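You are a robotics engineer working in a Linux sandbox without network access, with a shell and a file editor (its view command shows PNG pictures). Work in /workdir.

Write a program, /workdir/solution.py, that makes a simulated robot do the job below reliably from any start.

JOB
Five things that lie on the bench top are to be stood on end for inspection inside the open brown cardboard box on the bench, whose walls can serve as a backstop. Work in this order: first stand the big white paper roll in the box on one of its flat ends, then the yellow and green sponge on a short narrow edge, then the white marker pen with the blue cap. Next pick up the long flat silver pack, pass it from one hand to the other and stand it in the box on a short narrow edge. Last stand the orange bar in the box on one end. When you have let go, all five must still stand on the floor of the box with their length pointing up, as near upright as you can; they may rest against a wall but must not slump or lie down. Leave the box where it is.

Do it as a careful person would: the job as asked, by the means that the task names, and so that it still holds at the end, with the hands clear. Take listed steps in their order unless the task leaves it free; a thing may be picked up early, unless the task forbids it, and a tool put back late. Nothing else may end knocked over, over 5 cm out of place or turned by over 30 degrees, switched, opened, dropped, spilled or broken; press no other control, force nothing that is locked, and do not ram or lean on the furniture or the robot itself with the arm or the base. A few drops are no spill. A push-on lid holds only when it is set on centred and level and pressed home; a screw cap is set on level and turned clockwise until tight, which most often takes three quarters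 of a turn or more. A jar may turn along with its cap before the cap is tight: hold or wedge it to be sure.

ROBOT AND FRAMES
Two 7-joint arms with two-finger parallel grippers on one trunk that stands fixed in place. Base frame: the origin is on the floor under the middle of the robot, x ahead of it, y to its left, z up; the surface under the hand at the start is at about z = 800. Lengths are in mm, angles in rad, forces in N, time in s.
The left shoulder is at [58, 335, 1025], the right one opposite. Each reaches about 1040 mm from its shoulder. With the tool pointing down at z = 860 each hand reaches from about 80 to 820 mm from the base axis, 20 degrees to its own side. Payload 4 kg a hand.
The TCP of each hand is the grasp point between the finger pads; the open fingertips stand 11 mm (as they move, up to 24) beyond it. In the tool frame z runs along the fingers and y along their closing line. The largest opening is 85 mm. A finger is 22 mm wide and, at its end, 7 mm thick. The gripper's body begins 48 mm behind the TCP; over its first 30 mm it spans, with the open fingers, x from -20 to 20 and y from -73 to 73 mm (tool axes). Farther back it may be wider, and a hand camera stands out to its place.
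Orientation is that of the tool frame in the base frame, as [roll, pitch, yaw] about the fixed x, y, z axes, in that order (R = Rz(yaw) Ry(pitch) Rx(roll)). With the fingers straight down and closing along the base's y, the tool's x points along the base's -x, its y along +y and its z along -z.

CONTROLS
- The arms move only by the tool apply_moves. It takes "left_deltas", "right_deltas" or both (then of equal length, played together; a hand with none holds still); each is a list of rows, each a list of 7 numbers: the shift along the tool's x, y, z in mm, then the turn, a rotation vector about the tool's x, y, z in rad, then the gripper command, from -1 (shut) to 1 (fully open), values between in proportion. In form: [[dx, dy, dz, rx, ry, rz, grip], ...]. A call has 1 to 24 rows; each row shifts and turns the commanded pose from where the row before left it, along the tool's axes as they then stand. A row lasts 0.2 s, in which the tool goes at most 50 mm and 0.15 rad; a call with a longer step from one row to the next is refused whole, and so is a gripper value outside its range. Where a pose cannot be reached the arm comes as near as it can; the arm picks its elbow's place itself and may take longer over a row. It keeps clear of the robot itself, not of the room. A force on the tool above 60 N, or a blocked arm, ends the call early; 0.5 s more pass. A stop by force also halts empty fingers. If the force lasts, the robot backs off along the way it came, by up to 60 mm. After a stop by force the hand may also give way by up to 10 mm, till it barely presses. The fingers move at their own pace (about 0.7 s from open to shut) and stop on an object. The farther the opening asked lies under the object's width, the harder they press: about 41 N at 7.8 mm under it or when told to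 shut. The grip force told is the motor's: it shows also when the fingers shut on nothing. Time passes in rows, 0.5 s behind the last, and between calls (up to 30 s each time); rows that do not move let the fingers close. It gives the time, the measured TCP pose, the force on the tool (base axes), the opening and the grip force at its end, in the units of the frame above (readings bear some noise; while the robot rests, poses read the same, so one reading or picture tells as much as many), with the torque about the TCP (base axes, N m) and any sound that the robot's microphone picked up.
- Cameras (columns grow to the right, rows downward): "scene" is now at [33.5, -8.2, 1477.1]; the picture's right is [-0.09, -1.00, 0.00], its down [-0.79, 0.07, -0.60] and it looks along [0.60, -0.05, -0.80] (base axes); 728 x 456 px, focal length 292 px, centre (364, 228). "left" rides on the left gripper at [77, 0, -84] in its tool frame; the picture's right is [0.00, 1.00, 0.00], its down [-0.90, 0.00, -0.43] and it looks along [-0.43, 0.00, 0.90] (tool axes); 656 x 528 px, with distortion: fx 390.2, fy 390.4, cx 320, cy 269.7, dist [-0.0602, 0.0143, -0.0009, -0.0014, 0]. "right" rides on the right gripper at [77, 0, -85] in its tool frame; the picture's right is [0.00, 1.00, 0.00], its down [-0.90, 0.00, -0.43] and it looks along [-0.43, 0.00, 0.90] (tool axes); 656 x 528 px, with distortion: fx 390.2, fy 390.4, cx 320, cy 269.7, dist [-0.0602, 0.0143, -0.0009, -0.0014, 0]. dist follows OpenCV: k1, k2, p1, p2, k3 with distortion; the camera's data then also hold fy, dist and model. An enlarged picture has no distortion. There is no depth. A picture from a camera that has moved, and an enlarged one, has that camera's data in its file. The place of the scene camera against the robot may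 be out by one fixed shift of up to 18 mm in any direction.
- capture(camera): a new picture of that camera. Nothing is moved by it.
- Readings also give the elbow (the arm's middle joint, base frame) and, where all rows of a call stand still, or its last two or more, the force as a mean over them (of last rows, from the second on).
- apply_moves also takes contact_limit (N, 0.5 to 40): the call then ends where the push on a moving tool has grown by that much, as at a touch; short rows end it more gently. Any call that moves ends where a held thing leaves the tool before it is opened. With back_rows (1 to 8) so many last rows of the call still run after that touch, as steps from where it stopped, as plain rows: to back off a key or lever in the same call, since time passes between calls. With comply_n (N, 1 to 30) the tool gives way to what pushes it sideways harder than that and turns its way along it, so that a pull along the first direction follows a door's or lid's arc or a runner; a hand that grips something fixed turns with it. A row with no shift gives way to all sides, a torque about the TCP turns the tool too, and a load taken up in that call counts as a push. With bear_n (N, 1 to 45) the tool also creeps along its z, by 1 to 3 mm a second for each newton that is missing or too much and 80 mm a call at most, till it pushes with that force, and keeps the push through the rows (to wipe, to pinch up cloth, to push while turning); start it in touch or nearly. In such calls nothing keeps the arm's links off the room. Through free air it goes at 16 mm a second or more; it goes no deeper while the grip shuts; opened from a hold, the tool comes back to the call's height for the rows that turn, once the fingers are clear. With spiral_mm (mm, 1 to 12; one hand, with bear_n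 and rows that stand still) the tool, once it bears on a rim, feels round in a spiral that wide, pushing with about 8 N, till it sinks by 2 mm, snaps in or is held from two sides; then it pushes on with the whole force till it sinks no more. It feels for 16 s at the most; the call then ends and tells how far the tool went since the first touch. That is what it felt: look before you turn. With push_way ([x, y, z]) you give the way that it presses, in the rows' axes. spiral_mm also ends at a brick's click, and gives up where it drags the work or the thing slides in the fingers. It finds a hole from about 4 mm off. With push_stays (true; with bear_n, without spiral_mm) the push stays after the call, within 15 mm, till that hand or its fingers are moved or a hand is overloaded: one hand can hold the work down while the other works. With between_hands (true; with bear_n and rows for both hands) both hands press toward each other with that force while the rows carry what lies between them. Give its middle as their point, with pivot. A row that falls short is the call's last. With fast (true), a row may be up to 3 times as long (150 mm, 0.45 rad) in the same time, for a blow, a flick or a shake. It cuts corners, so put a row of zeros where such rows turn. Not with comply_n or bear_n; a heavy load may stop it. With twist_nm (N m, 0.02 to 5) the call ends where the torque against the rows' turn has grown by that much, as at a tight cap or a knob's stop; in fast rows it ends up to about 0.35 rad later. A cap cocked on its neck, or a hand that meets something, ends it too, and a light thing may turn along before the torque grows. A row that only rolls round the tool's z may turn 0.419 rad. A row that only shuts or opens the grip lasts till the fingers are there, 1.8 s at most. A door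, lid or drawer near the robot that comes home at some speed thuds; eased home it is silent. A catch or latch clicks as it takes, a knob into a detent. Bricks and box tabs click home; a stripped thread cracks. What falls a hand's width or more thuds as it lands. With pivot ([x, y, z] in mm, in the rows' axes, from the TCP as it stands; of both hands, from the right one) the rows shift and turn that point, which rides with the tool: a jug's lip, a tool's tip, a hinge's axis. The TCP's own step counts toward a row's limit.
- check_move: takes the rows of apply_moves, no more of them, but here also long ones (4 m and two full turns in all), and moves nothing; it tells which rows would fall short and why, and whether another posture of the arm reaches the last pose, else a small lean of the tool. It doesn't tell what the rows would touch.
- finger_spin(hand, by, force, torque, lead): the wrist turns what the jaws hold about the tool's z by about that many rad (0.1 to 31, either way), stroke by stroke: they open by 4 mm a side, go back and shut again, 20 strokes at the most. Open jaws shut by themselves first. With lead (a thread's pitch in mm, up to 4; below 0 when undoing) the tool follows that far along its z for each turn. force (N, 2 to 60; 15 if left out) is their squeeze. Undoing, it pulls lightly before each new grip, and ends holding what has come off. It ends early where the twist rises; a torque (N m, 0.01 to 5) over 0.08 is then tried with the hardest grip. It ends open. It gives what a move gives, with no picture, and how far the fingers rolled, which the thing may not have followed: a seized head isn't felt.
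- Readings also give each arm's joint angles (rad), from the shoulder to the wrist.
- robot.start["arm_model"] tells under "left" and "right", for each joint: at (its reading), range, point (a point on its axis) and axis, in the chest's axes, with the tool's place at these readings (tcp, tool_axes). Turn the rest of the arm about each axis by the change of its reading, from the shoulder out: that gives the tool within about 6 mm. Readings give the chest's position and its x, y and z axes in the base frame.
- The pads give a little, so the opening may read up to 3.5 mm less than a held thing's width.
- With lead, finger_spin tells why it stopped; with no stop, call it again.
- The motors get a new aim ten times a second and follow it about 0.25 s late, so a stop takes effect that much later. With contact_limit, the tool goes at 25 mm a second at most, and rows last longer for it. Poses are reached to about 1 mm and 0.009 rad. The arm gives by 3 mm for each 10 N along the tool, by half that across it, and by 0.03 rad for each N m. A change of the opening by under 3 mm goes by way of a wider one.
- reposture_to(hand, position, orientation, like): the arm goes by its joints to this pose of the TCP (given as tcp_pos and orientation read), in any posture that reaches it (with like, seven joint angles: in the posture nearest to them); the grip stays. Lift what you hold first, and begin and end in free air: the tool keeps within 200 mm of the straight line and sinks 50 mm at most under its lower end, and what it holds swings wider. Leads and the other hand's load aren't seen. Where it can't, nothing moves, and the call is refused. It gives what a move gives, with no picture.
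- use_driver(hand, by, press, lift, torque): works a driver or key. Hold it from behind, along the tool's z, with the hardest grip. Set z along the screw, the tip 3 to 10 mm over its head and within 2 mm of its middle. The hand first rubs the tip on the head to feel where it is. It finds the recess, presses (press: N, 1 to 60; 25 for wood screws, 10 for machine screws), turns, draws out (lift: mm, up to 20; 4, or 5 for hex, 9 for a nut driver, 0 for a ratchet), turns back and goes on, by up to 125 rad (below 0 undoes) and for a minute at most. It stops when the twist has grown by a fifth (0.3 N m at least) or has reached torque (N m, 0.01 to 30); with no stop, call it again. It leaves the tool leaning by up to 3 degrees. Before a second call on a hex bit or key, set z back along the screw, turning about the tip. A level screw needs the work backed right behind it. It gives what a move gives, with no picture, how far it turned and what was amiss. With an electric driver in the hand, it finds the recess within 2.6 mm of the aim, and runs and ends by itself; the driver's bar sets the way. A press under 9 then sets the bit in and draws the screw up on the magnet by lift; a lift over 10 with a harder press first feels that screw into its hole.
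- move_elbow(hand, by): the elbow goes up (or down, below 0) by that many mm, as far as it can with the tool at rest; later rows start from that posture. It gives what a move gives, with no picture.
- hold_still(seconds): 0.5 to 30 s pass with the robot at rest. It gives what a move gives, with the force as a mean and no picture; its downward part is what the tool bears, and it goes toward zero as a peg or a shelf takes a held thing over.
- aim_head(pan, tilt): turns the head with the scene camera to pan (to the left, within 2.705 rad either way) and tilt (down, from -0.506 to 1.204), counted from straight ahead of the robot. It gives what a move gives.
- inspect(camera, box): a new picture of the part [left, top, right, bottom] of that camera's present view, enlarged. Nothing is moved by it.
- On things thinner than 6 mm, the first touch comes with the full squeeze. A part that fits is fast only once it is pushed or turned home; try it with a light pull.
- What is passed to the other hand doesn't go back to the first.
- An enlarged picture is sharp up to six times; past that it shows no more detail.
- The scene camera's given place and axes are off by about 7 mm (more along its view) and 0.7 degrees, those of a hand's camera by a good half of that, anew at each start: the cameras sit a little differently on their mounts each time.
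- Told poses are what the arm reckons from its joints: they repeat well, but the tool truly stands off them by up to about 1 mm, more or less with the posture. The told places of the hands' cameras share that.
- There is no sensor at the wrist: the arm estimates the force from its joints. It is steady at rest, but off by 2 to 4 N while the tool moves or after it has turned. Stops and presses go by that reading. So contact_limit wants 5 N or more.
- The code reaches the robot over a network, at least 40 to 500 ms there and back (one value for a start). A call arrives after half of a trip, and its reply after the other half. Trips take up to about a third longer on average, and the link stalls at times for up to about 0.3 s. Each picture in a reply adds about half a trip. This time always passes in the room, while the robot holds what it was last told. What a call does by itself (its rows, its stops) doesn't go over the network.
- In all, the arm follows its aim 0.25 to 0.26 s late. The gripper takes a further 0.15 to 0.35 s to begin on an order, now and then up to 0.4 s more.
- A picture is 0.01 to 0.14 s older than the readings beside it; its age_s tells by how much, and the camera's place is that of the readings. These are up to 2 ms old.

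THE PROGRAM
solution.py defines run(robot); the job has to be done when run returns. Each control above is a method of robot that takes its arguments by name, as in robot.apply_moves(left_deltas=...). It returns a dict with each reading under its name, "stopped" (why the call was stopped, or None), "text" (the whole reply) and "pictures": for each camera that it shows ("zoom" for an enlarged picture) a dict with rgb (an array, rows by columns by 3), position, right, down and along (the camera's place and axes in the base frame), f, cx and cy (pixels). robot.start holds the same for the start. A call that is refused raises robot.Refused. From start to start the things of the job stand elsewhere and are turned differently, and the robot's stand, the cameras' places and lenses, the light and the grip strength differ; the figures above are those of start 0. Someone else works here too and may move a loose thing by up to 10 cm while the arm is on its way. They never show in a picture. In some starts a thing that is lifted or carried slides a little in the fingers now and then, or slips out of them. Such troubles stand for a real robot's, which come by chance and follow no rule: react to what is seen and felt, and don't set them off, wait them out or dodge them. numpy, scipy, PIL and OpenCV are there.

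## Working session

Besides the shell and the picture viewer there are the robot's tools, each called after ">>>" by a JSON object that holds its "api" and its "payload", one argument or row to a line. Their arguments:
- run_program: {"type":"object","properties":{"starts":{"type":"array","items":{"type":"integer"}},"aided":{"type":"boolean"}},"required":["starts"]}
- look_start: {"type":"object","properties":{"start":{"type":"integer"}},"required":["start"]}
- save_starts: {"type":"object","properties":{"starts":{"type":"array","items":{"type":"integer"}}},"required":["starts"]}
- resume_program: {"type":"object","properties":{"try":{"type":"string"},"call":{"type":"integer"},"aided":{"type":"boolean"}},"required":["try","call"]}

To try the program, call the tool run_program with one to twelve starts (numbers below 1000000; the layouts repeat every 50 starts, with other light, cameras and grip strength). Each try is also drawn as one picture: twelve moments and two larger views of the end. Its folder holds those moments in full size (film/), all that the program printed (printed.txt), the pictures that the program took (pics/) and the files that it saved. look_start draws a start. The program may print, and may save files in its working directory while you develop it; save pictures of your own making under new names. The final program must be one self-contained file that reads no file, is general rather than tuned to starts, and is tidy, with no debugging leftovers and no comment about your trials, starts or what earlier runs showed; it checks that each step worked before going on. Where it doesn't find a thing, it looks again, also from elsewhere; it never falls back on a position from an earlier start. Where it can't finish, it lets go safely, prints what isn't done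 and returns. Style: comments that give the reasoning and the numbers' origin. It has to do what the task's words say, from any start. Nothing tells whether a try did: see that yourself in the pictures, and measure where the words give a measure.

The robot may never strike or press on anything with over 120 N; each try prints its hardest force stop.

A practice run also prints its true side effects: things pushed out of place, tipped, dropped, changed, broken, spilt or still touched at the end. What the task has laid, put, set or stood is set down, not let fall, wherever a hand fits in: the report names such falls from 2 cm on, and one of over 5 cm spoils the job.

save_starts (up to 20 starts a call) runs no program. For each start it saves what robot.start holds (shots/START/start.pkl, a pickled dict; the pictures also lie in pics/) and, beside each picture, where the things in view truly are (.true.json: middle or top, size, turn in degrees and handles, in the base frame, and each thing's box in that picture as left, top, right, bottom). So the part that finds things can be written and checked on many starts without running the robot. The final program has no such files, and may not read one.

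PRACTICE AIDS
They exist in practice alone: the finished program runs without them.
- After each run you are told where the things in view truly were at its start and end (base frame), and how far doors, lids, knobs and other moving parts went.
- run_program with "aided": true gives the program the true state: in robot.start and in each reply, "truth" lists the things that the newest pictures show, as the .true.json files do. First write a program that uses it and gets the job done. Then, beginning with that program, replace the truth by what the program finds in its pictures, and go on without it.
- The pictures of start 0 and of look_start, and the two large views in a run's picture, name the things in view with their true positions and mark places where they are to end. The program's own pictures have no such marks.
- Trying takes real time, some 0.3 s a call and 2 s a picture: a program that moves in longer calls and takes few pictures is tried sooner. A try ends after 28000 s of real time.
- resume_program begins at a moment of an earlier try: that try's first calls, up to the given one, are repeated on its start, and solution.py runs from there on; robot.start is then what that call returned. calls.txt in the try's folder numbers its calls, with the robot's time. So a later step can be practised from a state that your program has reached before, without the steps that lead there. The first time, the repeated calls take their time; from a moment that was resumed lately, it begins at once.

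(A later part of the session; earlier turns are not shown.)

```bash
cd /workdir && cat src/e_plan.py
```

```text
# ------------------------------------------------------------------------------------------
# Planning grips and places
# ------------------------------------------------------------------------------------------

HOVER = 130.0  # how far from a thing the hand waits and looks before it goes in
LEAN = 4.0 * DEG  # pack and bar are let go at this lean, a little short of the wall
LEAN_GAP = 3.0  # covers the error of the wall's place
REGRIP_COST = 3.0  # in the units of the other costs, where 1 is a slight drawback
PLAY = 2.0  # clearance that is planned on top, for the grip as it turns out

# A way for a hand to get to a thing at `where`, or to bring it there.  `hover` is the offset
# from the gripping pose to the waiting pose; `joints` and `end_joints` are the postures in them.
Reach = namedtuple("Reach", "cost hand where grip opening hover joints end_joints")

# A place in the carton.  `stand` is the upright thing's pose in the carton's frame.  The way in
# starts `setback` nearer to the robot than straight above.
Spot = namedtuple("Spot", "hand grip stand setback")


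class Hold(namedtuple("Hold", "kind hand grip")):
    def suits(self, spot):
        """Whether this is the spot's grip, but for what a thing may slide."""
        distance, angle = difference(spot.grip, self.grip)
        return spot.hand == self.hand and distance < 20 and angle < 11 * DEG


def cheapest(reaches):
    return min(filter(None, reaches), key=lambda reach: reach.cost, default=None)


def plan_reach(room, hand, kind, where, grip, beside=None):
    """How the hand gets to this grip on a thing and away with it, or None."""
    room, tool = room.copy(without=kind), where @ grip
    if tool[2, 2] > -0.2 or room.arms[hand].stretch(tool) > MAX_STRETCH:
        return None
    for penalty, opening in enumerate((free_opening(kind), release_opening(kind))):
        shape = hand_shape([opening, kind.held_width])
        if room.hand_gap(tool, shape) >= room.least_gap:
            break
    else:
        return None
    drawn = shifted(tool, room.way_out(kind, where))
    for steepness in (0.25, 1.5):  # in along the fingers shows the thing best; steeper needs less room
        hover = HOVER * unit(steepness * Z - tool[:3, 2])
        if room.in_box(where[:3, 3]):
            hover *= (RIM_Z + TRAVEL_GAP - FLOOR_Z) / hover[2]
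        lift = between(drawn, shifted(drawn, hover), 25, 1)
        if room.hand_gap(lift, carrying_shape(kind, grip)).min() < room.least_gap:
            continue
        found = posture_for(room, hand, [shifted(tool, hover), tool], shape, beside)
        if found:
            return Reach(found[0] + steepness / 3 + penalty, hand, where, grip, opening, hover, *found[1:])
    return None


def plan_pick(room, hand, kind, where, grips, beside=None):
    """The best of the grips that the hand can take on a thing, or None."""
    return cheapest(plan_reach(room, hand, kind, variant, grip, beside)
                    for variant in symmetries(kind, where) for grip in grips)


def plan_any_pick(room, hands, kind, where):
    """A grip that only serves to move the thing.  Slanting ones are best, for they can stand it up."""
    for least_gap, slants in itertools.product((CLOSE_GAP, TIGHT_GAP), ((60, 72), (84,), (48, 96, 110, 125))):
        reach = cheapest(plan_pick(replace(room, least_gap=least_gap), hand, kind, where, side_grips(kind, slants))
                         for hand in hands)
        if reach:
            return reach
    return None


def plan_transfer(room, hold, places, spot, in_air=False):
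    """Bring a held thing to one of the places, at which the hand of the spot can get its grip.

    Returns the reaches of both, or None.  Unless the thing stays in the air, the first hand is
    gone by the time the second comes.
    """
    kind, hand, grip = hold
    places = places[room.hand_gap(places @ grip, carrying_shape(kind, grip)) > room.least_gap]
    places = places[room.thing_distance(carry(places, kind.outline())).min(1) > 45]
    found = []
    for where in RANDOM.permutation(places)[:300]:
        bring = plan_reach(room, hand, kind, where, grip)
        if not bring:
            continue
        if not spot:
            return bring, None
        later = room.copy()
        later.joints[hand] = bring.end_joints if in_air or hand == spot.hand else PARK
        beside = hand_shape([bring.opening, kind.held_width]) if in_air else None
        fetch = plan_pick(later, spot.hand, kind, where, [spot.grip], beside)
        if fetch:
            found.append((bring, fetch))
        if len(found) == 12:
            break
    return min(found, key=lambda pair: pair[0].cost + pair[1].cost, default=None)


def bench_places(room, kind, grip, standing):
    """Poses on the free front part of the bench, well away from its edges."""
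    x, y, yaw = grid(room.corner[0] + np.arange(100, 300, 45), np.arange(-300, 301, 50), np.arange(24) * 15 * DEG).T
    if standing:
        places = pose(np.c_[x, y, np.full_like(x, BENCH_Z + kind.half[2])], turn(Z, yaw)) @ upright(top_of(grip))
    else:
        places = pose(np.c_[x, y, np.full_like(x, BENCH_Z + kind.half[0])], turn(Z, yaw) @ LYING)
    return places[abs(carry(inverse(room.box), places[:, :3, 3])[:, :2] / (BOX_OUTER + 110)).max(1) > 1]


def air_places(room, giver):
    """Level poses a little over the bench, with the giver's end toward the giver's side."""
    side = np.sign(room.arms[giver].shoulder[1])
    x, y, yaw = grid(room.corner[0] + np.arange(100, 250, 45), np.arange(-150, 151, 50), np.arange(45, 136, 15) * DEG).T
    return pose(np.c_[x, y, np.full_like(x, BENCH_Z + 75)], turn(Z, side * yaw) @ LYING)


def way_in(tools, setback):
    """For poses at which a thing is let go: the pose over the rim and the one halfway in.

    Moving along the fingers keeps the hand's distance from the near wall's rim.
    """
    halfway = backed(tools, 60)
    rise = RIM_Z + TRAVEL_GAP - FLOOR_Z - (halfway - tools)[..., 2:3, 3]
    return shifted(halfway, rise * Z - setback * unit(tools[..., :3, 2] * [1, 1, 0])), halfway


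def way_samples(tools, setback):
    entry, halfway = way_in(tools, setback)
    return np.stack([tools, (tools + halfway) / 2, halfway]
                    + [halfway + share * (entry - halfway) for share in (0.15, 0.3, 0.5, 0.75, 1)], -3)


def plan_entry(room, hold, spot):
    """The posture over the rim from which the hand gets straight to the spot, or None."""
    kind, hand, grip = hold
    room, goal = room.copy(without=kind), room.box @ spot.stand @ grip
    room.joints[OTHER[hand]] = PARK
    found = posture_for(room, hand, [*way_in(goal, spot.setback), goal], placing_shape(kind, grip))
    return found[1] if found else None


def free_stands(kind, box, shoulder):
    """Upright poses all over the carton, in its frame, and their costs; x faces the hand."""
    span = BOX_INNER - kind.half[0] - 12
    x, y, swing = grid(np.linspace(-span[0], span[0], 21), np.linspace(-span[1], span[1], 17),
                       np.arange(-45, 46, 15) * DEG).T
    shoulder = carry(inverse(box), shoulder[None])[0]
    return pose(np.c_[x, y, np.full_like(x, BOX_WALL + kind.half[2])],
                turn(Z, np.arctan2(shoulder[1] - y, shoulder[0] - x) + swing)), np.zeros(len(x))


def leaning_stands(kind, grip):
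    """Poses along the walls from which the thing tips the last bit onto the wall, with costs.

    Flat on the wall is best.  Set askew, it rests on its seam and one edge, which holds as well.
    """
    poses, costs = [], []
    for skew in np.arange(-45, 46, 15) * DEG:
        leaning = pose(axes=turn(Z, skew) @ turn(Y, -LEAN)) @ pose(Z * kind.half[2])  # wall toward -x
        body = -carry(leaning, kind.outline())[:, 0].min()
        fingers = -carry(leaning @ grip, finger_balls(release_opening(kind))[:, :3])[:, 0].min()
        foot = max(body, fingers) + LEAN_GAP
        tipping = (foot - body) / np.cos(skew) / (kind.size[2] - kind.seam)
        for quarter in range(4):
            depth, span = BOX_INNER[quarter % 2], BOX_INNER[1 - quarter % 2] - kind.half[1] - 15
            feet = grid([foot - depth], np.arange(-span, span, 10), [BOX_WALL])
            poses.append(pose(axes=turn(Z, quarter * np.pi / 2)) @ pose(feet) @ leaning)
            costs.append(np.full(len(feet), tipping / (2 * DEG) + (skew / (35 * DEG)) ** 2))
    return np.concatenate(poses), np.concatenate(costs)


def reachable_spots(room, kind, hand, grip):
    """The places where a hand with this grip can stand the thing, and their costs."""
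    arm, shape, least_gap = room.arms[hand], placing_shape(kind, grip), room.least_gap + PLAY
    poses, pose_costs = leaning_stands(kind, grip) if kind.seam else free_stands(kind, room.box, arm.shoulder)
    poses = poses @ upright(top_of(grip))
    tools = room.box @ poses @ grip
    left = np.flatnonzero(arm.stretch(tools) < MAX_STRETCH - 3)
    left = RANDOM.permutation(left)
    for thinning, most in ((9, 250), (1, 120)):  # a quick look at a few of the balls spares most of the work
        left = left[room.hand_gap(tools[left], Shape(*(part[::thinning] for part in shape))) > least_gap][:most]
    spots, costs = [], []
    for setback in (0, 60):
        if not len(left):
            break
        way = way_samples(tools[left], setback)
        gaps = room.hand_gap(way[:, 2::2], shape).min(1)
        link_gaps = np.inf
        for end in (way[:, 0], way[:, -1]):
            joints, fine = arm.postures(end, SWIVELS[2::4])
            link_gaps = np.minimum(link_gaps, np.where(fine, room.link_gap(hand, joints), -1))
        gaps = np.minimum(gaps, link_gaps.max(1))
        stretch = arm.stretch(way).max(1)
        good = (gaps > least_gap) & (stretch < MAX_STRETCH - 3)
        gaps = np.minimum(gaps, room.hand_gap(tools[left], Shape(*(part[shape.slack == 0] for part in shape))))
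        spots += [Spot(hand, grip, stand, setback) for stand in poses[left[good]]]
        costs += list((pose_costs[left] + np.maximum(0, 22 - gaps) ** 2 / 50
                       + np.maximum(0, stretch - 700) / 15)[good])
        left = left[~good]
    return spots, costs


def spot_options(room, kind, hands, hold=None):
    """The places for a thing with any of its grips, and their costs.

    A grip that needs a regrip costs more.  So does a steep one on a slender thing, because the
    hand's camera then sees it end on and can hardly tell how it leans.
    """
    options = [], []
    offers = list(itertools.product(hands, side_grips(kind, kind.slants))) + ([hold[1:]] if hold else [])
    for hand, grip in offers:
        spots, costs = reachable_spots(room.copy(without=kind), kind, hand, grip)
        if not spots:
            continue
        if hold:
            is_direct = grip is hold.grip
        else:
            where = room.things.get(kind)
            is_direct = kind is PACK or where is None or plan_pick(room, hand, kind, where, [grip])
        steepness = 0 if kind in (ROLL, SPONGE) else max(0, 60 - np.arccos(abs(grip[2, 2])) / DEG)
        options[0].extend(spots)
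        options[1].extend(cost + (0 if is_direct else REGRIP_COST) + steepness / 4 for cost in costs)
    return options


def plan_layout(room, options):
    """One spot for each thing, or none at all.  `options` maps the things, in their order, to (spots, costs).

    The options were sifted with rough checks only.  Where the arm turns out not to get to a
    chosen spot, that one and those like it are struck out.
    """
    for _ in range(8):
        layout = best_layout(options, room.least_gap)
        failed = [kind for kind, spot in layout.items() if plan_entry(room, Hold(kind, *spot[:2]), spot) is None]
        if not failed:
            return layout
        for kind in failed:
            (spots, costs), chosen = options[kind], layout[kind]
            is_apart = (np.array([difference(spot.stand, chosen.stand) for spot in spots]) > (30, 10 * DEG)).any(1)
            kept = np.flatnonzero(is_apart | [spot.grip is not chosen.grip for spot in spots])
            options = {**options, kind: ([spots[i] for i in kept], [costs[i] for i in kept])}
    return {}


def best_layout(options, least_gap):
    """The cheapest spots such that no hand comes near a thing that stands already.

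    The last thing has the least choice, so the search runs backward, keeping the best partial layouts.
    """
    beam = [(0.0, {})]
    for kind in reversed(options):
        spots, costs = options[kind]
        if not spots:
            return {}
        kept = np.argsort(costs)[:500]
        spots, costs = [spots[i] for i in kept], np.array(costs)[kept]
        centres, radius = kind.footprint()
        discs = carry(np.array([spot.stand for spot in spots]), centres)[..., :2]
        cells = np.unique(np.round(discs.mean(1) / 30), axis=0, return_inverse=True)[1].ravel()
        known_gaps, extended = {}, []
        for cost, chosen in beam:
            gaps = np.full(len(spots), np.inf)
            for later, spot in chosen.items():
                if id(spot) not in known_gaps:
                    known_gaps[id(spot)] = standing_gaps(discs, radius, kind.size[2], sweep(later, spot))
                gaps = np.minimum(gaps, known_gaps[id(spot)])
            # The pen falls at the lightest touch, so it gets the most room.
            crowding = np.maximum(0, (40 if kind is PEN else 28) - gaps) ** 2 / 120
            totals = cost + costs + np.where(gaps > least_gap + PLAY, crowding, np.inf)
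            ranked = np.argsort(totals)
            best_in_cell = ranked[np.sort(np.unique(cells[ranked], return_index=True)[1])]
            extended += [(totals[i], {kind: spots[i], **chosen})
                         for i in best_in_cell[:12 if chosen else 40] if np.isfinite(totals[i])]
        beam = sorted(extended, key=lambda entry: entry[0])[:400]
    return beam[0][1] if beam else {}


def sweep(kind, spot):
    """Balls (in the carton's frame) that hand and thing pass through."""
    shape = placing_shape(kind, spot.grip)
    centres = carry(way_samples(spot.stand @ spot.grip, spot.setback), shape.centres)
    return np.c_[centres.reshape(-1, 3), np.tile(shape.radii, len(centres))]


def standing_gaps(discs, radius, height, balls):
    """Clearance from the balls of a thing that stands on each group of discs."""
    above = np.maximum(balls[:, 2] - BOX_WALL - height, 0)
    balls, above = balls[above - balls[:, 3] < 40], above[above - balls[:, 3] < 40]
    beside = np.maximum(cdist(discs.reshape(-1, 2), balls[:, :2]) - radius, 0)
    gaps = (np.sqrt(beside ** 2 + above ** 2) - balls[:, 3]).min(1, initial=np.inf)
    return gaps.reshape(len(discs), -1).min(1)
```

```bash
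cd /workdir && cat src/c_things.py src/d_room.py
```

```text
# ------------------------------------------------------------------------------------------
# The things and the ways to grip them
# ------------------------------------------------------------------------------------------

@dataclass(frozen=True)
class Kind:
    """A thing of the job.  Its own frame has x through its thickness, y across, z lengthwise."""
    name: str
    size: tuple
    ends: tuple  # (1 or -1: which end of z is to be the top, height of the grip over the middle)
    slants: tuple  # of the hand from the vertical as it stands the thing up, in degrees
    is_round: bool = False
    give: float = 0.0  # by how much the fingers squeeze a soft thing to hold it
    seam: float = 0.0  # length over which a wrapper runs out into its thin crimped end

    @property
    def half(self):
        return np.array(self.size) / 2

    @property
    def held_width(self):
        return self.size[1] - self.give

    def footprint(self):
        """Centres and the radius of discs that cover it as it stands, seen from above."""
        x, y, _ = self.half
        if self.is_round:
            return np.zeros((1, 3)), y
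        return np.outer([-2 / 3, 0, 2 / 3], Y * y), np.hypot(x, y / 3)

    def outline(self):
        """Points on its surface."""
        x, y, z = self.half
        if self.is_round:
            ring = y * turn(Z, np.arange(8) * 45 * DEG)[:, :2, 0]
        else:
            ring = grid([-x, x], [-y, 0, y])
        points = [(*point, height) for height in np.linspace(self.seam - z, z - self.seam, 6) for point in ring]
        return np.array(points + [(0, side, end) for side in (-y, 0, y) for end in (-z, z) if self.seam])


# Sizes (thickness, width, length) are measured in pictures.
# Gripping high up keeps the hand near the carton's rim.  The pen (cap at -z) stands on either
# end, but is always held by its barrel, because the clip on the cap would cock it.
ROLL = Kind("paper roll", (66, 66, 80), ((1, 20),), (20, 30, 42, 50, 58), is_round=True)
SPONGE = Kind("sponge", (32, 64, 92), ((1, 23),), (20, 30, 42, 50, 58), give=19)
PEN = Kind("marker pen", (18, 18, 135), ((1, 35), (-1, 4)), (53, 60, 68), is_round=True)
PACK = Kind("silver pack", (20, 49, 166), ((1, 44),), (50, 60, 68, 75), seam=20)
BAR = Kind("orange bar", (28, 30, 125), ((1, 23),), (46, 53, 60, 68), seam=22)
ORDER = (ROLL, SPONGE, PEN, PACK, BAR)

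PAD_MIDDLE = 12.0  # the part of the pad that bears lies this far behind the fingertip
TIP_GAP = 3.0  # between the fingertips and the surface that the gripped thing lies against
HALF_TURN = pose(axes=turn(X, np.pi))
LYING = np.c_[Z, -Y, X]  # the axes of a thing that lies flat, with its length along x


def upright(top):
    """The thing's own frame within a frame whose z points to the end that is to be the top."""
    return np.eye(4) if top > 0 else HALF_TURN


def symmetries(kind, where):
    """The poses that stand for the same placement of a thing.

    A round thing is taken with x as far up as can be, or from all sides if it stands.
    """
    if not kind.is_round:
        angles = [0, np.pi]
    elif abs(where[2, 2]) > 0.9:
        angles = np.arange(12) * 30 * DEG
    else:
        angles = [np.arctan2(where[2, 1], where[2, 0])]
    poses = where @ pose(axes=turn(Z, angles))
    return poses if len(kind.ends) == 2 else np.concatenate([poses, poses @ HALF_TURN])


def side_grip(kind, slant, top, height):
    """A grip, that is the tool's pose in the thing's frame.

    The fingers close across y.  They come from the side of +x, at `slant` degrees from the
    length, with the camera toward the top.  They stop short of the far face, and of a thing
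    that is to lean they take only the nearer part, which keeps them off the wall.
    """
    thickness = kind.size[0]
    sin, cos = np.sin(slant * DEG), np.cos(slant * DEG)
    depth = min(thickness - TIP_GAP, 19 if kind.seam else np.inf)  # of the fingertips' corner
    middle = max(0, thickness / 2 - depth + PAD_MIDDLE * sin + 11 * abs(cos))
    pad = pose([middle, 0, height], np.c_[[-cos, 0, sin], Y, [-sin, 0, -cos]])
    return upright(top) @ backed(pad, fingertip_reach(kind.held_width) - PAD_MIDDLE)


def side_grips(kind, slants):
    return [side_grip(kind, slant, *end) for slant in slants for end in kind.ends]


def top_of(grip):
    """The end that a grip makes the top, which is where the camera is."""
    return np.sign(grip[2, 0])


def free_opening(kind):
    """An opening that leaves room for a few mm of error on each side of a thing."""
    return min(FULL_OPENING, kind.size[1] + 26)


def release_opening(kind):
    """An opening that frees a thing and no more, for there is little room in the carton."""
    return min(FULL_OPENING, kind.size[1] + 14)


# A hand's shape for collision checks: balls in the tool frame, and for each the distance by
# which it may come nearer than the rest to the bench and the carton.
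Shape = namedtuple("Shape", "centres radii slack")
FINGER_SLACK, HELD_SLACK = 8, 12


def hand_shape(openings, kind=None, grip=None):
    """The hand at the given openings, with the thing that it holds, if any.

    Fingertips are meant to work close to a surface, and a held thing is meant to touch it.
    """
    parts = [(hand_balls(opening), 0) for opening in openings]
    parts += [(finger_balls(opening), FINGER_SLACK) for opening in openings]
    if kind:
        points = carry(inverse(grip), kind.outline())
        parts.append((np.c_[points, np.zeros(len(points))], HELD_SLACK))
    balls = np.unique(np.concatenate([np.c_[part, np.full(len(part), slack)] for part, slack in parts]), axis=0)
    return Shape(balls[:, :3], balls[:, 3], balls[:, 4])


def carrying_shape(kind, grip):
    return hand_shape([kind.held_width], kind, grip)


def placing_shape(kind, grip):
    return hand_shape([kind.held_width, release_opening(kind)], kind, grip)


# ------------------------------------------------------------------------------------------
# The room: what there is to keep clear of
# ------------------------------------------------------------------------------------------

CLOSE_GAP = 7.0  # least clearance in slow, straight moves; measured places are good to about 3 mm
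TIGHT_GAP = 2.0  # the same, where nothing else is left
TRAVEL_GAP = 25.0  # least clearance on the way from one place to the next


def block_distance(excess):
    """Signed distance from a block, given by how much each coordinate exceeds its extent."""
    return np.linalg.norm(np.maximum(excess, 0), axis=-1) + np.minimum(excess.max(-1), 0)


def ball_gap(centres, radii, other_centres, other_radii):
    """Least gap between two sets of balls; either set may be a stack of sets."""
    squares = ((centres ** 2).sum(-1)[..., :, None] + (other_centres ** 2).sum(-1)[..., None, :]
               - 2 * centres @ np.swapaxes(other_centres, -1, -2))
    return (np.sqrt(np.maximum(squares, 0)) - radii[:, None] - other_radii).min((-1, -2))


@dataclass
class Room:
    arms: dict
    joints: dict
    corner: np.ndarray = None  # the bench top's front left corner
    box: np.ndarray = None  # the carton's pose; its origin is on the bench, x along its length
    things: dict = field(default_factory=dict)  # the poses of the things that no hand holds
    least_gap: float = CLOSE_GAP

    def copy(self, without=None):
        things = {kind: where for kind, where in self.things.items() if kind is not without}
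        return replace(self, joints=dict(self.joints), things=things)

    def in_box(self, points):
        return (abs((points - self.box[:3, 3]) @ self.box[:3, :2]) < BOX_OUTER).all(-1)

    def boxed(self):
        return [kind for kind, where in self.things.items() if self.in_box(where[:3, 3])]

    def way_out(self, kind, where):
        """The shift that draws a thing on the bench out from under the carton's flaps."""
        points = carry(inverse(self.box) @ where, kind.outline())
        outside = abs(points[:, :2]) - BOX_OUTER
        nearest = outside.max(1).argmin()
        side = outside[nearest].argmax()
        lacking = FLAP_REACH + CLOSE_GAP - outside[nearest, side]
        if lacking <= 0 or self.in_box(where[:3, 3]):
            return np.zeros(3)
        return lacking * np.sign(points[nearest, side]) * self.box[:3, side] + 3 * Z

    def box_distance(self, points):
        """Distance from the bench top and from the carton's floor, walls and flaps."""
        local = carry(inverse(self.box), points)
        outside = np.maximum(abs(local[..., 0]) - BOX_INNER[0], abs(local[..., 1]) - BOX_INNER[1])
        above = points[..., 2] - RIM_Z
        flap = BOX_WALL + np.interp(above, [-FLAP_DROP, 0], [FLAP_REACH, 5])
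        walls = block_distance(np.stack([np.maximum(-outside, outside - flap), above], -1))
        return np.minimum(walls, points[..., 2] - np.where(outside < 0, FLOOR_Z, BENCH_Z))

    def furniture_distance(self, points):
        """Distance from the wall and from the parts of the bench that the arms stay out of.

        Each block is measured in pictures from the bench's corner, with a margin.
        """
        x, y = np.moveaxis(points[..., :2] - self.corner, -1, 0)
        z = points[..., 2]
        shelf = block_distance(np.stack([-x, 50 - y], -1))
        scale = block_distance(np.stack([340 - x, y + 925, z - 935], -1))
        display = block_distance(np.stack([640 - x, y + 950, z - 1250], -1))
        snack = block_distance(np.stack([abs(x - 530) - 72, abs(y + 140) - 55, z - 845], -1))
        low = np.where(self.in_box(points), np.inf, np.minimum(scale, snack))
        return np.minimum.reduce([shelf, display, low, 830 - x])

    def thing_distance(self, points):
        distance = np.full(points.shape[:-1], np.inf)
        for kind, where in self.things.items():
            local = abs(carry(inverse(where), points))
            if kind.is_round:
                excess = np.stack([np.hypot(local[..., 0], local[..., 1]), local[..., 2]], -1) - kind.half[1:]
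            else:
                excess = local - kind.half
            distance = np.minimum(distance, block_distance(excess))
        return distance

    def hand_gap(self, tools, shape):
        """Clearance of a hand from its surroundings, for each pose of the tool."""
        points = carry(tools, shape.centres)
        distance = np.minimum.reduce([self.box_distance(points) + shape.slack,
                                      self.furniture_distance(points), self.thing_distance(points)])
        return (distance - shape.radii).min(-1)

    def arm_balls(self, hand, joints):
        tool, centres, radii = self.arms[hand].outline(joints)
        return np.concatenate([centres, carry(tool, ROUGH_HAND[:, :3])], -2), np.r_[radii, ROUGH_HAND[:, 3]]

    def link_gap(self, hand, joints):
        """Clearance of an arm's links from the room, and of the whole arm from the robot's body."""
        centres, radii = self.arm_balls(hand, joints)
        count = len(radii) - len(ROUGH_HAND)
        links = centres[..., :count, :]
        room = np.minimum(self.box_distance(links), self.furniture_distance(links)) - radii[:count]
        head = block_distance(np.stack([np.hypot(centres[..., 0] + 20, centres[..., 1]) - 100,
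                                        centres[..., 2] - 1560], -1)) - radii
        base = self.arms[hand].shoulder - np.outer([0, 90, 180, 270], Z)
        return np.minimum.reduce([
            room.min(-1), head.min(-1),
            ball_gap(centres[..., count - 2:, :], radii[count - 2:], links[..., :4, :], radii[:4]),
            ball_gap(centres[..., count - 2:, :], radii[count - 2:], base, np.full(4, 60.0))])

    def gap(self, hand, joints, shape, beside=None):
        """Clearance of an arm in each posture from everything, the other arm included.

        `beside` is the other hand's shape, for the finer check that hands close together need.
        """
        tools = self.arms[hand].tool(joints)
        other = OTHER[hand]
        mine, theirs = self.arm_balls(hand, joints), self.arm_balls(other, self.joints[other])
        if beside is None:
            apart = np.minimum(ball_gap(*mine, *theirs) - 15,
                               ball_gap(carry(tools, shape.centres[::3]), shape.radii[::3], *theirs))
        else:
            links = -len(ROUGH_HAND)
            their_hand = carry(self.arms[other].tool(self.joints[other]), beside.centres)
            apart = np.minimum.reduce([
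                ball_gap(mine[0][..., :links, :], mine[1][:links], *theirs),
                ball_gap(*mine, theirs[0][:links], theirs[1][:links]),
                ball_gap(carry(tools, shape.centres), shape.radii, their_hand, beside.radii)])
        return np.minimum.reduce([self.hand_gap(tools, shape), self.link_gap(hand, joints), apart])

    def can_glide(self, hand, goals, shape):
        """Whether the arm can go straight through the goals without getting closer to anything."""
        path, fine = self.arms[hand].follow(self.joints[hand], goals)
        gaps = self.gap(hand, path, shape)
        return fine and gaps.min() >= min(gaps[0] - 1, 2 * CLOSE_GAP)


# ------------------------------------------------------------------------------------------
# Planning moves
# ------------------------------------------------------------------------------------------

SWIVELS = np.linspace(-1.2, 1.2, 13)
PARK = np.array([-0.4, -0.48, 0, 2.15, 0, 1.47, 0])  # the hand hangs beside the trunk, short of the bench


def posture_for(room, hand, tools, shape, beside=None):
    """The best posture at the first pose from which straight moves pass through the others.

    Returns (cost, joints at the first pose, joints at the last), or None if there is none.
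    """
    arm = room.arms[hand]
    joints, fine = arm.postures(np.array(tools), SWIVELS)
    joints = joints[0][fine[0]]
    if not fine.any(1).all():
        return None
    joints = joints[room.link_gap(hand, joints) > room.least_gap]
    if not len(joints):
        return None
    paths, fine = arm.follow(arm.settle(joints, tools[0]), tools[1:])
    paths = paths[fine]
    if not len(paths):
        return None
    # Best is a short way there, with the elbow up, the wrist bent and all joints well in range.
    room_left = np.minimum(paths - arm.low, arm.high - paths).min((1, 2))
    link_gap = room.link_gap(hand, paths).min(1)
    costs = (0.5 * abs(paths[:, 0] - room.joints[hand]).max(1) + 0.4 * abs(paths[:, 0, 2])
             + 4 * np.maximum(0, 0.25 - abs(paths[:, :, 5]).min(1))
             + 4 * np.maximum(0, 0.2 - room_left) + np.maximum(0, 45 - link_gap) / 15)
    for best in np.argsort(costs)[:5]:
        gap = room.gap(hand, paths[best], shape, beside).min()
        if gap >= room.least_gap:
            return costs[best] + max(0, 16 - gap) / 8, paths[best, 0], paths[best, -1]
    return None


def plan_look(room, hand, target):
    """A posture in which the hand's camera looks down on a point as steeply as can be, or None."""
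    heading = np.arctan2(*(target - room.arms[hand].shoulder)[1::-1])
    aim = pose([-95, 0, 276])  # in the tool frame, 400 mm along the camera's axis
    for slant, swing in grid([25, 40, 55, 70], [0, -35, 35]) * DEG:
        tool = pose(target, turn(Z, heading + swing) @ turn(Y, -slant)) @ HALF_TURN @ inverse(aim)
        found = posture_for(replace(room, least_gap=TRAVEL_GAP), hand, [tool], hand_shape([FULL_OPENING]))
        if found:
            return found[1]
    return None


def route(room, hand, goal, shape, beside=None, over_bench=False):
    """Postures that lead to the goal on straight lines in joint space, or None.

    Where the direct line is not free, two trees of postures are grown toward each other.
    """
    arm, start, shape = room.arms[hand], room.joints[hand], shape._replace(slack=0)
    end_gaps = room.gap(hand, np.array([start, goal]), shape, beside)
    end_places = arm.tool(np.array([start, goal]))[:, :3, 3]
    limits = (min(room.corner[0] + 40, end_places[:, 0].min() - 5),
              max(room.corner[1] - 40, end_places[:, 1].max() + 5))

    def is_free(first, second):
        count = int(abs(second - first).sum() / 0.06) + 2
        postures = np.linspace(first, second, count)
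        for part in (postures[2::5], postures):
            places = arm.tool(part)[:, :3, 3]
            if over_bench and ((places[:, 0] < limits[0]) | (places[:, 1] > limits[1])).any():
                return False
            away = abs(part[:, None] - [start, goal]).max(-1)  # the ends may be tighter than the way
            needed = np.minimum(TRAVEL_GAP, (end_gaps - 2 + 40 * away).min(-1))
            if (room.gap(hand, part, shape, beside) < needed).any():
                return False
        return True

    if is_free(start, goal):
        return [goal]
    trees = [[[start]], [[goal]]]  # each branch is the list of postures from the tree's root
    for attempt in range(500):
        spread = 0.25 + attempt / 400
        aim = np.clip(start + RANDOM.random() * (goal - start) + RANDOM.normal(0, spread, 7), arm.low, arm.high)
        if abs(aim[5]) < 0.3 or room.gap(hand, aim, shape, beside) < TRAVEL_GAP:
            continue
        grown = []
        for tree in trees:
            branch = min(tree, key=lambda branch: abs(branch[-1] - aim).max() + 0.2 * len(branch))
            short = branch[-1] + 0.4 * unit(aim - branch[-1])  # short steps get out of tight places
            if is_free(branch[-1], aim):
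                tree.append(branch + [aim])
                grown.append(tree[-1])
            elif abs(short[5]) > 0.3 and arm.in_range(short) and is_free(branch[-1], short):
                tree.append(branch + [short])
        if len(grown) == 2:
            path = grown[0] + grown[1][-2::-1]
            break
    else:
        return None
    for _ in range(3):  # pull the corners in as far as the room allows
        for i in range(len(path) - 2, 0, -1):
            if is_free(path[i - 1], path[i + 1]):
                del path[i]
                continue
            for joint in range(7):
                trial = path[i].copy()
                trial[joint] += 0.5 * ((path[i - 1][joint] + path[i + 1][joint]) / 2 - trial[joint])
                if is_free(path[i - 1], trial) and is_free(trial, path[i + 1]):
                    path[i] = trial
    return path[1:]
```

```bash
cd /workdir && cat spy.py fake.py fk2.py; ls runs/024_start107; cat runs/024_start107/calls.txt | cut -c1-220 | head -90
```

```text
# ---- development only: logs pictures, and errors against the truth when that is there ----
import pickle as _pk, time as _time, sys as _sys
_NAMES={ROLL:'till roll',SPONGE:'sponge',PEN:'marker pen',PACK:'dried fish pack',BAR:'crisp bar'}
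_log=open('log.txt','a',buffering=1)
_S=dict(n=0,job=None,truth={})
def log(*a): print(f"{_S['job'].bot.reading['time_s']:5.0f}",*a,file=_log)
np.set_printoptions(precision=1,suppress=True,linewidth=200)
class _Robot:
    def __init__(s,r): s._r=r
    def __getattr__(s,n):
        f=getattr(s._r,n)
        if n not in('capture','inspect'): return f
        def g(**k):
            r=f(**k); j=_S['job']; b=j.bot; _S['n']+=1; fr=_sys._getframe(1); names=[]
            while fr: names.append(fr.f_code.co_name); fr=fr.f_back
            tag=next((t for t in('survey','follow','note_grip','present_grip','check_carton','hand_sights','scene_sights','check_placed') if t in names),'x').replace('_','')
            P={c:{kk:(cv2.imencode('.png',v)[1] if kk=='rgb' else v) for kk,v in p.items()} for c,p in r['pictures'].items()}
            _S['truth']={t['name']:t for t in r.get('truth',[])}
            _pk.dump(dict(tag=tag,pictures=P,truth=r.get('truth',[]),tools={h:b.tool(h) for h in HANDS},joints=dict(j.room.joints),widths={h:b.width(h) for h in HANDS},time=b.reading['time_s'],box=j.room.box,corner=j.room.corner,things={kk.name:v for kk,v in j.room.things.items()},hold=j.hold and (j.hold.kind.name,*j.hold[1:]),mounts=j.eyes.mounts,whites=j.eyes.whites),open(f"d{_S['n']:03d}_{tag}.pkl",'wb'))
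            return r
        return g
def _wrap(o,name,after):
    f=o[name] if isinstance(o,dict) else getattr(o,name)
    def g(*a,**k):
        r=f(*a,**k); after(r,*a,**k); return r
    o.__setitem__(name,g) if isinstance(o,dict) else setattr(o,name,g)
def _off(k,w):
    t=_S['truth'].get(_NAMES[k])
    if not t or w is None: return ''
    return f"true off {carry(inverse(w),np.array([t['centre']],float))[0]} tilt {t.get('tilt')} exp {np.arcsin(min(1,abs(w[2,2])))/DEG:.1f}"
_wrap(Eyes,'fit',lambda r,s,v,k,*a: r.score>.45 and log(f'  fit #{_S["n"]}',v.camera,k.name,f'{r.score:.2f}',r.where[:3,3],_off(k,r.where)))
def _pg(r,s,hand,grip):
    k=_S['job'].hold.kind; w=s.bot.tool(hand)@inverse(r); m=grip@inverse(r)
    log(f'  track #{_S["n"]}',k.name,f'agree 0.00 slid {m[:3,3]} {np.arcsin(m[0,2])/DEG:.1f} z {w[2,3]:.0f} w {s.bot.width(hand)}',_off(k,w))
_wrap(Eyes,'present_grip',_pg)
_wrap(Eyes,'note_grip',lambda r,s,k,h,g: log(f'  grip #{_S["n"]}',k.name,h,len(s.imprint.points),s.bot.width(h),_off(k,s.bot.tool(h)@inverse(g))))
_wrap(Eyes,'check_carton',lambda r,s,**k: log('  carton',r,s.room.box[:2,3],f'{np.degrees(np.arctan2(s.room.box[1,0],s.room.box[0,0])):.1f}',_S['truth'].get('stock carton',{}).get('centre','')))
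_wrap(Bot,'touch_down',lambda r,s,h,g: log('  touch',round(s.tool(h)[2,3]-g[2,3],1),s.reading[h+'_force']))
_wrap(globals(),'plan_layout',lambda r,*a: log('layout',' '.join(f"{sp.hand[0]}{np.arccos(abs(sp.grip[2,2]))/DEG:.0f}t{top_of(sp.grip):.0f}({sp.stand[0,3]:.0f},{sp.stand[1,3]:.0f}"+(f" s{(np.degrees(np.arctan2(sp.stand[1,1],sp.stand[0,1]))+45.5)%90-45.5:.0f})" if k.seam else ")") for k,sp in r.items())))
for _n in ('fetch','pass_over','put_in_box','put_on_bench','give_up'):
    def _mk(n,f):
        def g(s,*a):
            log(n,(s.hold.kind if s.hold else a[0]).name)
            try: return f(s,*a)
            except Setback as e: log('SETBACK',e); raise
        return g
    setattr(Job,_n,_mk(_n,getattr(Job,_n)))
def run(robot):
    j=_S['job']=Job(_Robot(robot)); j.run(); log('end')
"""Kinematic stand-in for the simulator: tests planning and logic only."""
import os; os.environ['OMP_NUM_THREADS']='1'
import sys,time,io,contextlib,traceback
import lib0; from t3 import *
class Refused(Exception): pass
class Fake:
    Refused=Refused
    def __init__(s,n):
        s.d=pickle.load(open(f'shots/{n}/start.pkl','rb')); s.room=mkroom(n); s.A=s.room.arms
        s.q={h:np.array(s.d[h+'_joint angles']) for h in HANDS}; s.w={h:85. for h in HANDS}; s.hold={}; s.t=0; s.things=s.room.things; s.calls=0
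        s.start={**s.d,**s.reply()}; s.mingap=99; s.carry=0
    def reply(s,stopped=None):
        r={'stopped':stopped,'time_s':s.t,'text':''}; s.calls+=1
        for h in HANDS:
            T=s.A[h].tool(s.q[h]); r.update({h+'_joint angles':list(s.q[h]),h+'_tcp_pos':list(T[:3,3]),h+'_orientation':list(Rotation.from_matrix(T[:3,:3]).as_euler('xyz')),h+'_width':s.w[h],h+'_grasp_force':(40 if h in s.hold else 0),h+'_force':[0,0,0]})
        return r
    def sync(s,h):
        if h in s.hold: k,g=s.hold[h]; s.things[k]=s.A[h].tool(s.q[h])@inverse(g)
    def tick(s,dt): s.t+=dt; s.carry+=dt*bool(s.hold)
    def aim_head(s,**k): return s.reply()
    def hold_still(s,seconds): s.tick(seconds); return s.reply()
    def reposture_to(s,hand,position,orientation,like):
        like=np.array(like); s.tick(.5+3*abs(like-s.q[hand]).max())
        s.q[hand]=s.A[hand].settle(like+np.random.normal(0,.02,7),s.A[hand].tool(like)); s.sync(hand); return s.reply()
    def apply_moves(s,contact_limit=None,**k):
        s.tick(.5); T={n[:-7]:s.A[n[:-7]].tool(s.q[n[:-7]]) for n in k}
        for i in range(len(next(iter(k.values())))):
            s.tick(.2)
            for n,rows in k.items():
                h=n[:-7]; r=np.array(rows[i]); assert np.linalg.norm(r[:3])<=50 and (np.linalg.norm(r[3:6])<=.15 or np.linalg.norm(r[3:5])<1e-3 and abs(r[5])<.41),r
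                T[h]=T[h]@pose(r[:3],Rotation.from_rotvec(r[3:6]).as_matrix()); s.q[h]=s.A[h].settle(s.q[h],T[h]); s.sync(h)
                if difference(T[h],s.A[h].tool(s.q[h]))[0]>2: return s.reply('fell short')
                if ((s.q[h]<s.A[h].low-.1)|(s.q[h]>s.A[h].high+.1)).any(): print('JOINT LIMIT',h,s.q[h].round(2))
                w=(r[6]+1)*42.5
                if h in s.hold:
                    kind=s.hold[h][0]
                    if w>kind.held_width+1: del s.hold[h]; s.w[h]=w
                    elif contact_limit:
                        low=carry(s.things[kind],kind.outline())[:,2].min()
                        if low<=(FLOOR_Z if s.room.in_box(s.things[kind][:3,3]) else BENCH_Z)+.01: return s.reply('contact')
                else:
                    s.w[h]=w
                    for kind,where in s.things.items():
                        if w<kind.size[1] and np.linalg.norm(np.maximum(abs(carry(inverse(where),T[h][None,:3,3])[0])-kind.half,0))<15:
                            s.hold[h]=(kind,inverse(where)@T[h]); s.w[h]=kind.held_width
        return s.reply()
class Eyes:
    def __init__(s,bot): s.bot=bot; s.room=bot.room; s.f=bot.robot; s.missing=set()
    def survey(s):
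        s.room.box=s.f.room.box; s.room.corner=s.f.room.corner
        for h in HANDS: s.f.q[h]=PARK+np.eye(7)[6]*-2
        s.bot.note(s.f.reply())
    def look_round(s,kind):
        for h in HANDS: s.bot.park(h)
        s.room.things.update(s.f.things)
    def follow(s,kind,hand,where): return min(symmetries(kind,s.f.things[kind]),key=lambda v:difference(v,where)[1])
    def note_grip(s,*a): pass
    def present_grip(s,hand,grip): return grip
    def check_carton(s,**k): return False
    def check_placed(s,kind,hand): s.room.things[kind]=s.f.things[kind]
    hand_sights=lib0.Eyes.hand_sights; carton_sights=lib0.Eyes.carton_sights
    def picture(s,h): pass
    def corrected(s,v): pass
    def seek(s,kinds,sights): LOG.append(f'looks{len(list(sights))}')
lib0.Eyes=Eyes
_pl=lib0.plan_layout; LOG=[]
def pl(o,*a,**k):
    r=_pl(o,*a,**k); LOG.append('L'+'/'.join(f'{np.arccos(abs(sp.grip[2,2]))/DEG:.0f}' for sp in list(r.values())[-3:])); return r
lib0.plan_layout=pl
_cg=lib0.Room.can_glide
def cg(*a):
    r=_cg(*a)
    if not r: LOG.append('noup')
    return r
lib0.Room.can_glide=cg
_b=lib0.Job.put_on_bench
def b(s,*a): LOG.append('stage:'+s.hold.kind.name[-4:]); return _b(s,*a)
lib0.Job.put_on_bench=b
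if __name__=='__main__':
    for n in map(int,sys.argv[1:]):
        f=Fake(n); t0=time.time(); LOG.clear(); out=io.StringIO()
        with contextlib.redirect_stdout(out):
            try: lib0.run(f)
            except Exception: traceback.print_exc(file=out,limit=-3)
        ok=[f.room.in_box(w[:3,3]) and abs(w[2,2])>.99 for w in f.things.values()]
        lines=out.getvalue().splitlines()
        print(n,'OK' if all(ok) else f'FAIL {np.array(ok)*1}',f'sim {f.t:.0f}s carry {f.carry:.0f}s cpu {time.time()-t0:.0f}s calls {f.calls}',*LOG[:12],'|',' | '.join(f'{l} x{lines.count(l)}' for l in dict.fromkeys(lines)),flush=True)
# the kinematic stand-in, with one thing moved at random when the hand first comes to it
import fake,lib0,sys,io,contextlib,time,traceback
from lib0 import *
np.set_printoptions(precision=0,suppress=True)
M={}
def follow(s,kind,hand,where):
    if kind is M['kind'] and not M.get('done'):
        rng=M['rng']; room=s.f.room.copy(without=kind); old=s.f.things[kind]
        for _ in range(999):
            a=rng.uniform(0,2*np.pi); new=pose(old[:3,3]+rng.uniform(50,100)*np.array([np.cos(a),np.sin(a),0]),turn(Z,rng.uniform(-.35,.35))@old[:3,:3]); P=carry(new,kind.outline())
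            walls=(abs(carry(inverse(room.box),P)[:,:2])-BOX_OUTER).max(1).min()
            if P[:,0].min()>room.corner[0]+10 and P[:,1].max()<room.corner[1]-10 and room.thing_distance(P).min()>M['gap'] and walls>M['gap']+(0 if kind is PEN else 30): break
        s.f.things[kind]=new; M['done']=f'wall {walls:.0f} thing {room.thing_distance(P).min():.0f}'; raise Setback('moved')
    return min(symmetries(kind,s.f.things[kind]),key=lambda v:difference(v,where)[1])
fake.Eyes.follow=follow
kind=[k for k in ORDER if sys.argv[1] in k.name][0]
for n in map(int,sys.argv[3:]):
    M.clear(); M.update(kind=kind,rng=np.random.default_rng(n),gap=float(sys.argv[2])); f=fake.Fake(n%50); fake.LOG.clear(); out=io.StringIO()
    with contextlib.redirect_stdout(out):
        try: lib0.run(f)
        except Exception: traceback.print_exc(file=out,limit=-3)
    ok=[f.room.in_box(w[:3,3]) and abs(w[2,2])>.99 for w in f.things.values()]; lines=[l for l in out.getvalue().splitlines() if 'moved' not in l and 'All five' not in l]
    print(n,'OK' if all(ok) else 'FAIL',M.get('done'),*[l for l in fake.LOG if l[0]=='s'][:5],' | '.join(f'{l} x{lines.count(l)}' for l in dict.fromkeys(lines)),flush=True)
calls.txt
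film
film.png
pics
printed.txt
solution.py
1 1.4 s aim_head
2 4.8 s apply_moves
3 5.0 s capture
4 5.4 s capture
5 8.9 s apply_moves
6 9.1 s capture
7 9.5 s capture
8 14.2 s apply_moves
9 14.4 s capture
10 14.8 s capture
11 15.2 s capture
12 15.6 s inspect
13 16.0 s inspect
14 16.4 s inspect
15 22.5 s inspect
16 23.9 s inspect
17 25.0 s inspect
18 33.0 s inspect
19 48.0 s apply_moves
20 50.7 s reposture_to
21 53.5 s reposture_to
22 56.2 s reposture_to
23 56.5 s capture
24 60.5 s apply_moves
25 60.7 s capture
26 65.6 s apply_moves
27 67.7 s apply_moves
28 68.0 s capture
29 70.7 s apply_moves
30 71.0 s capture
31 104.8 s reposture_to
32 106.6 s apply_moves
33 108.6 s apply_moves
34 111.0 s reposture_to
35 114.7 s reposture_to
36 115.0 s capture
37 120.2 s apply_moves
38 120.5 s capture
39 124.5 s apply_moves
40 124.8 s capture
41 128.5 s apply_moves
42 130.3 s apply_moves
43 133.8 s reposture_to
44 137.3 s reposture_to
45 140.7 s reposture_to
46 140.9 s inspect
47 142.1 s inspect
48 151.8 s inspect
49 164.5 s apply_moves
50 168.0 s reposture_to
51 171.5 s reposture_to
52 171.8 s capture
53 175.3 s apply_moves
54 175.6 s capture
55 180.2 s apply_moves
56 182.0 s apply_moves
57 182.2 s capture
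58 184.9 s apply_moves
59 185.1 s capture
60 189.9 s apply_moves
61 192.7 s apply_moves
62 194.4 s reposture_to
63 199.6 s reposture_to
64 199.8 s capture
65 201.7 s inspect
66 204.9 s apply_moves
67 205.2 s capture
68 209.0 s apply_moves
69 209.2 s capture
70 212.5 s apply_moves
71 212.8 s capture
72 215.9 s apply_moves
73 217.9 s apply_moves
74 219.9 s apply_moves
75 220.2 s capture
76 224.9 s reposture_to
77 227.8 s reposture_to
78 228.1 s inspect
79 229.3 s inspect
80 237.2 s inspect
81 241.8 s apply_moves
82 244.7 s reposture_to
83 247.5 s reposture_to
84 250.3 s reposture_to
85 250.6 s capture
86 254.5 s apply_moves
87 254.8 s capture
88 259.4 s apply_moves
89 261.5 s apply_moves
90 261.7 s capture
```

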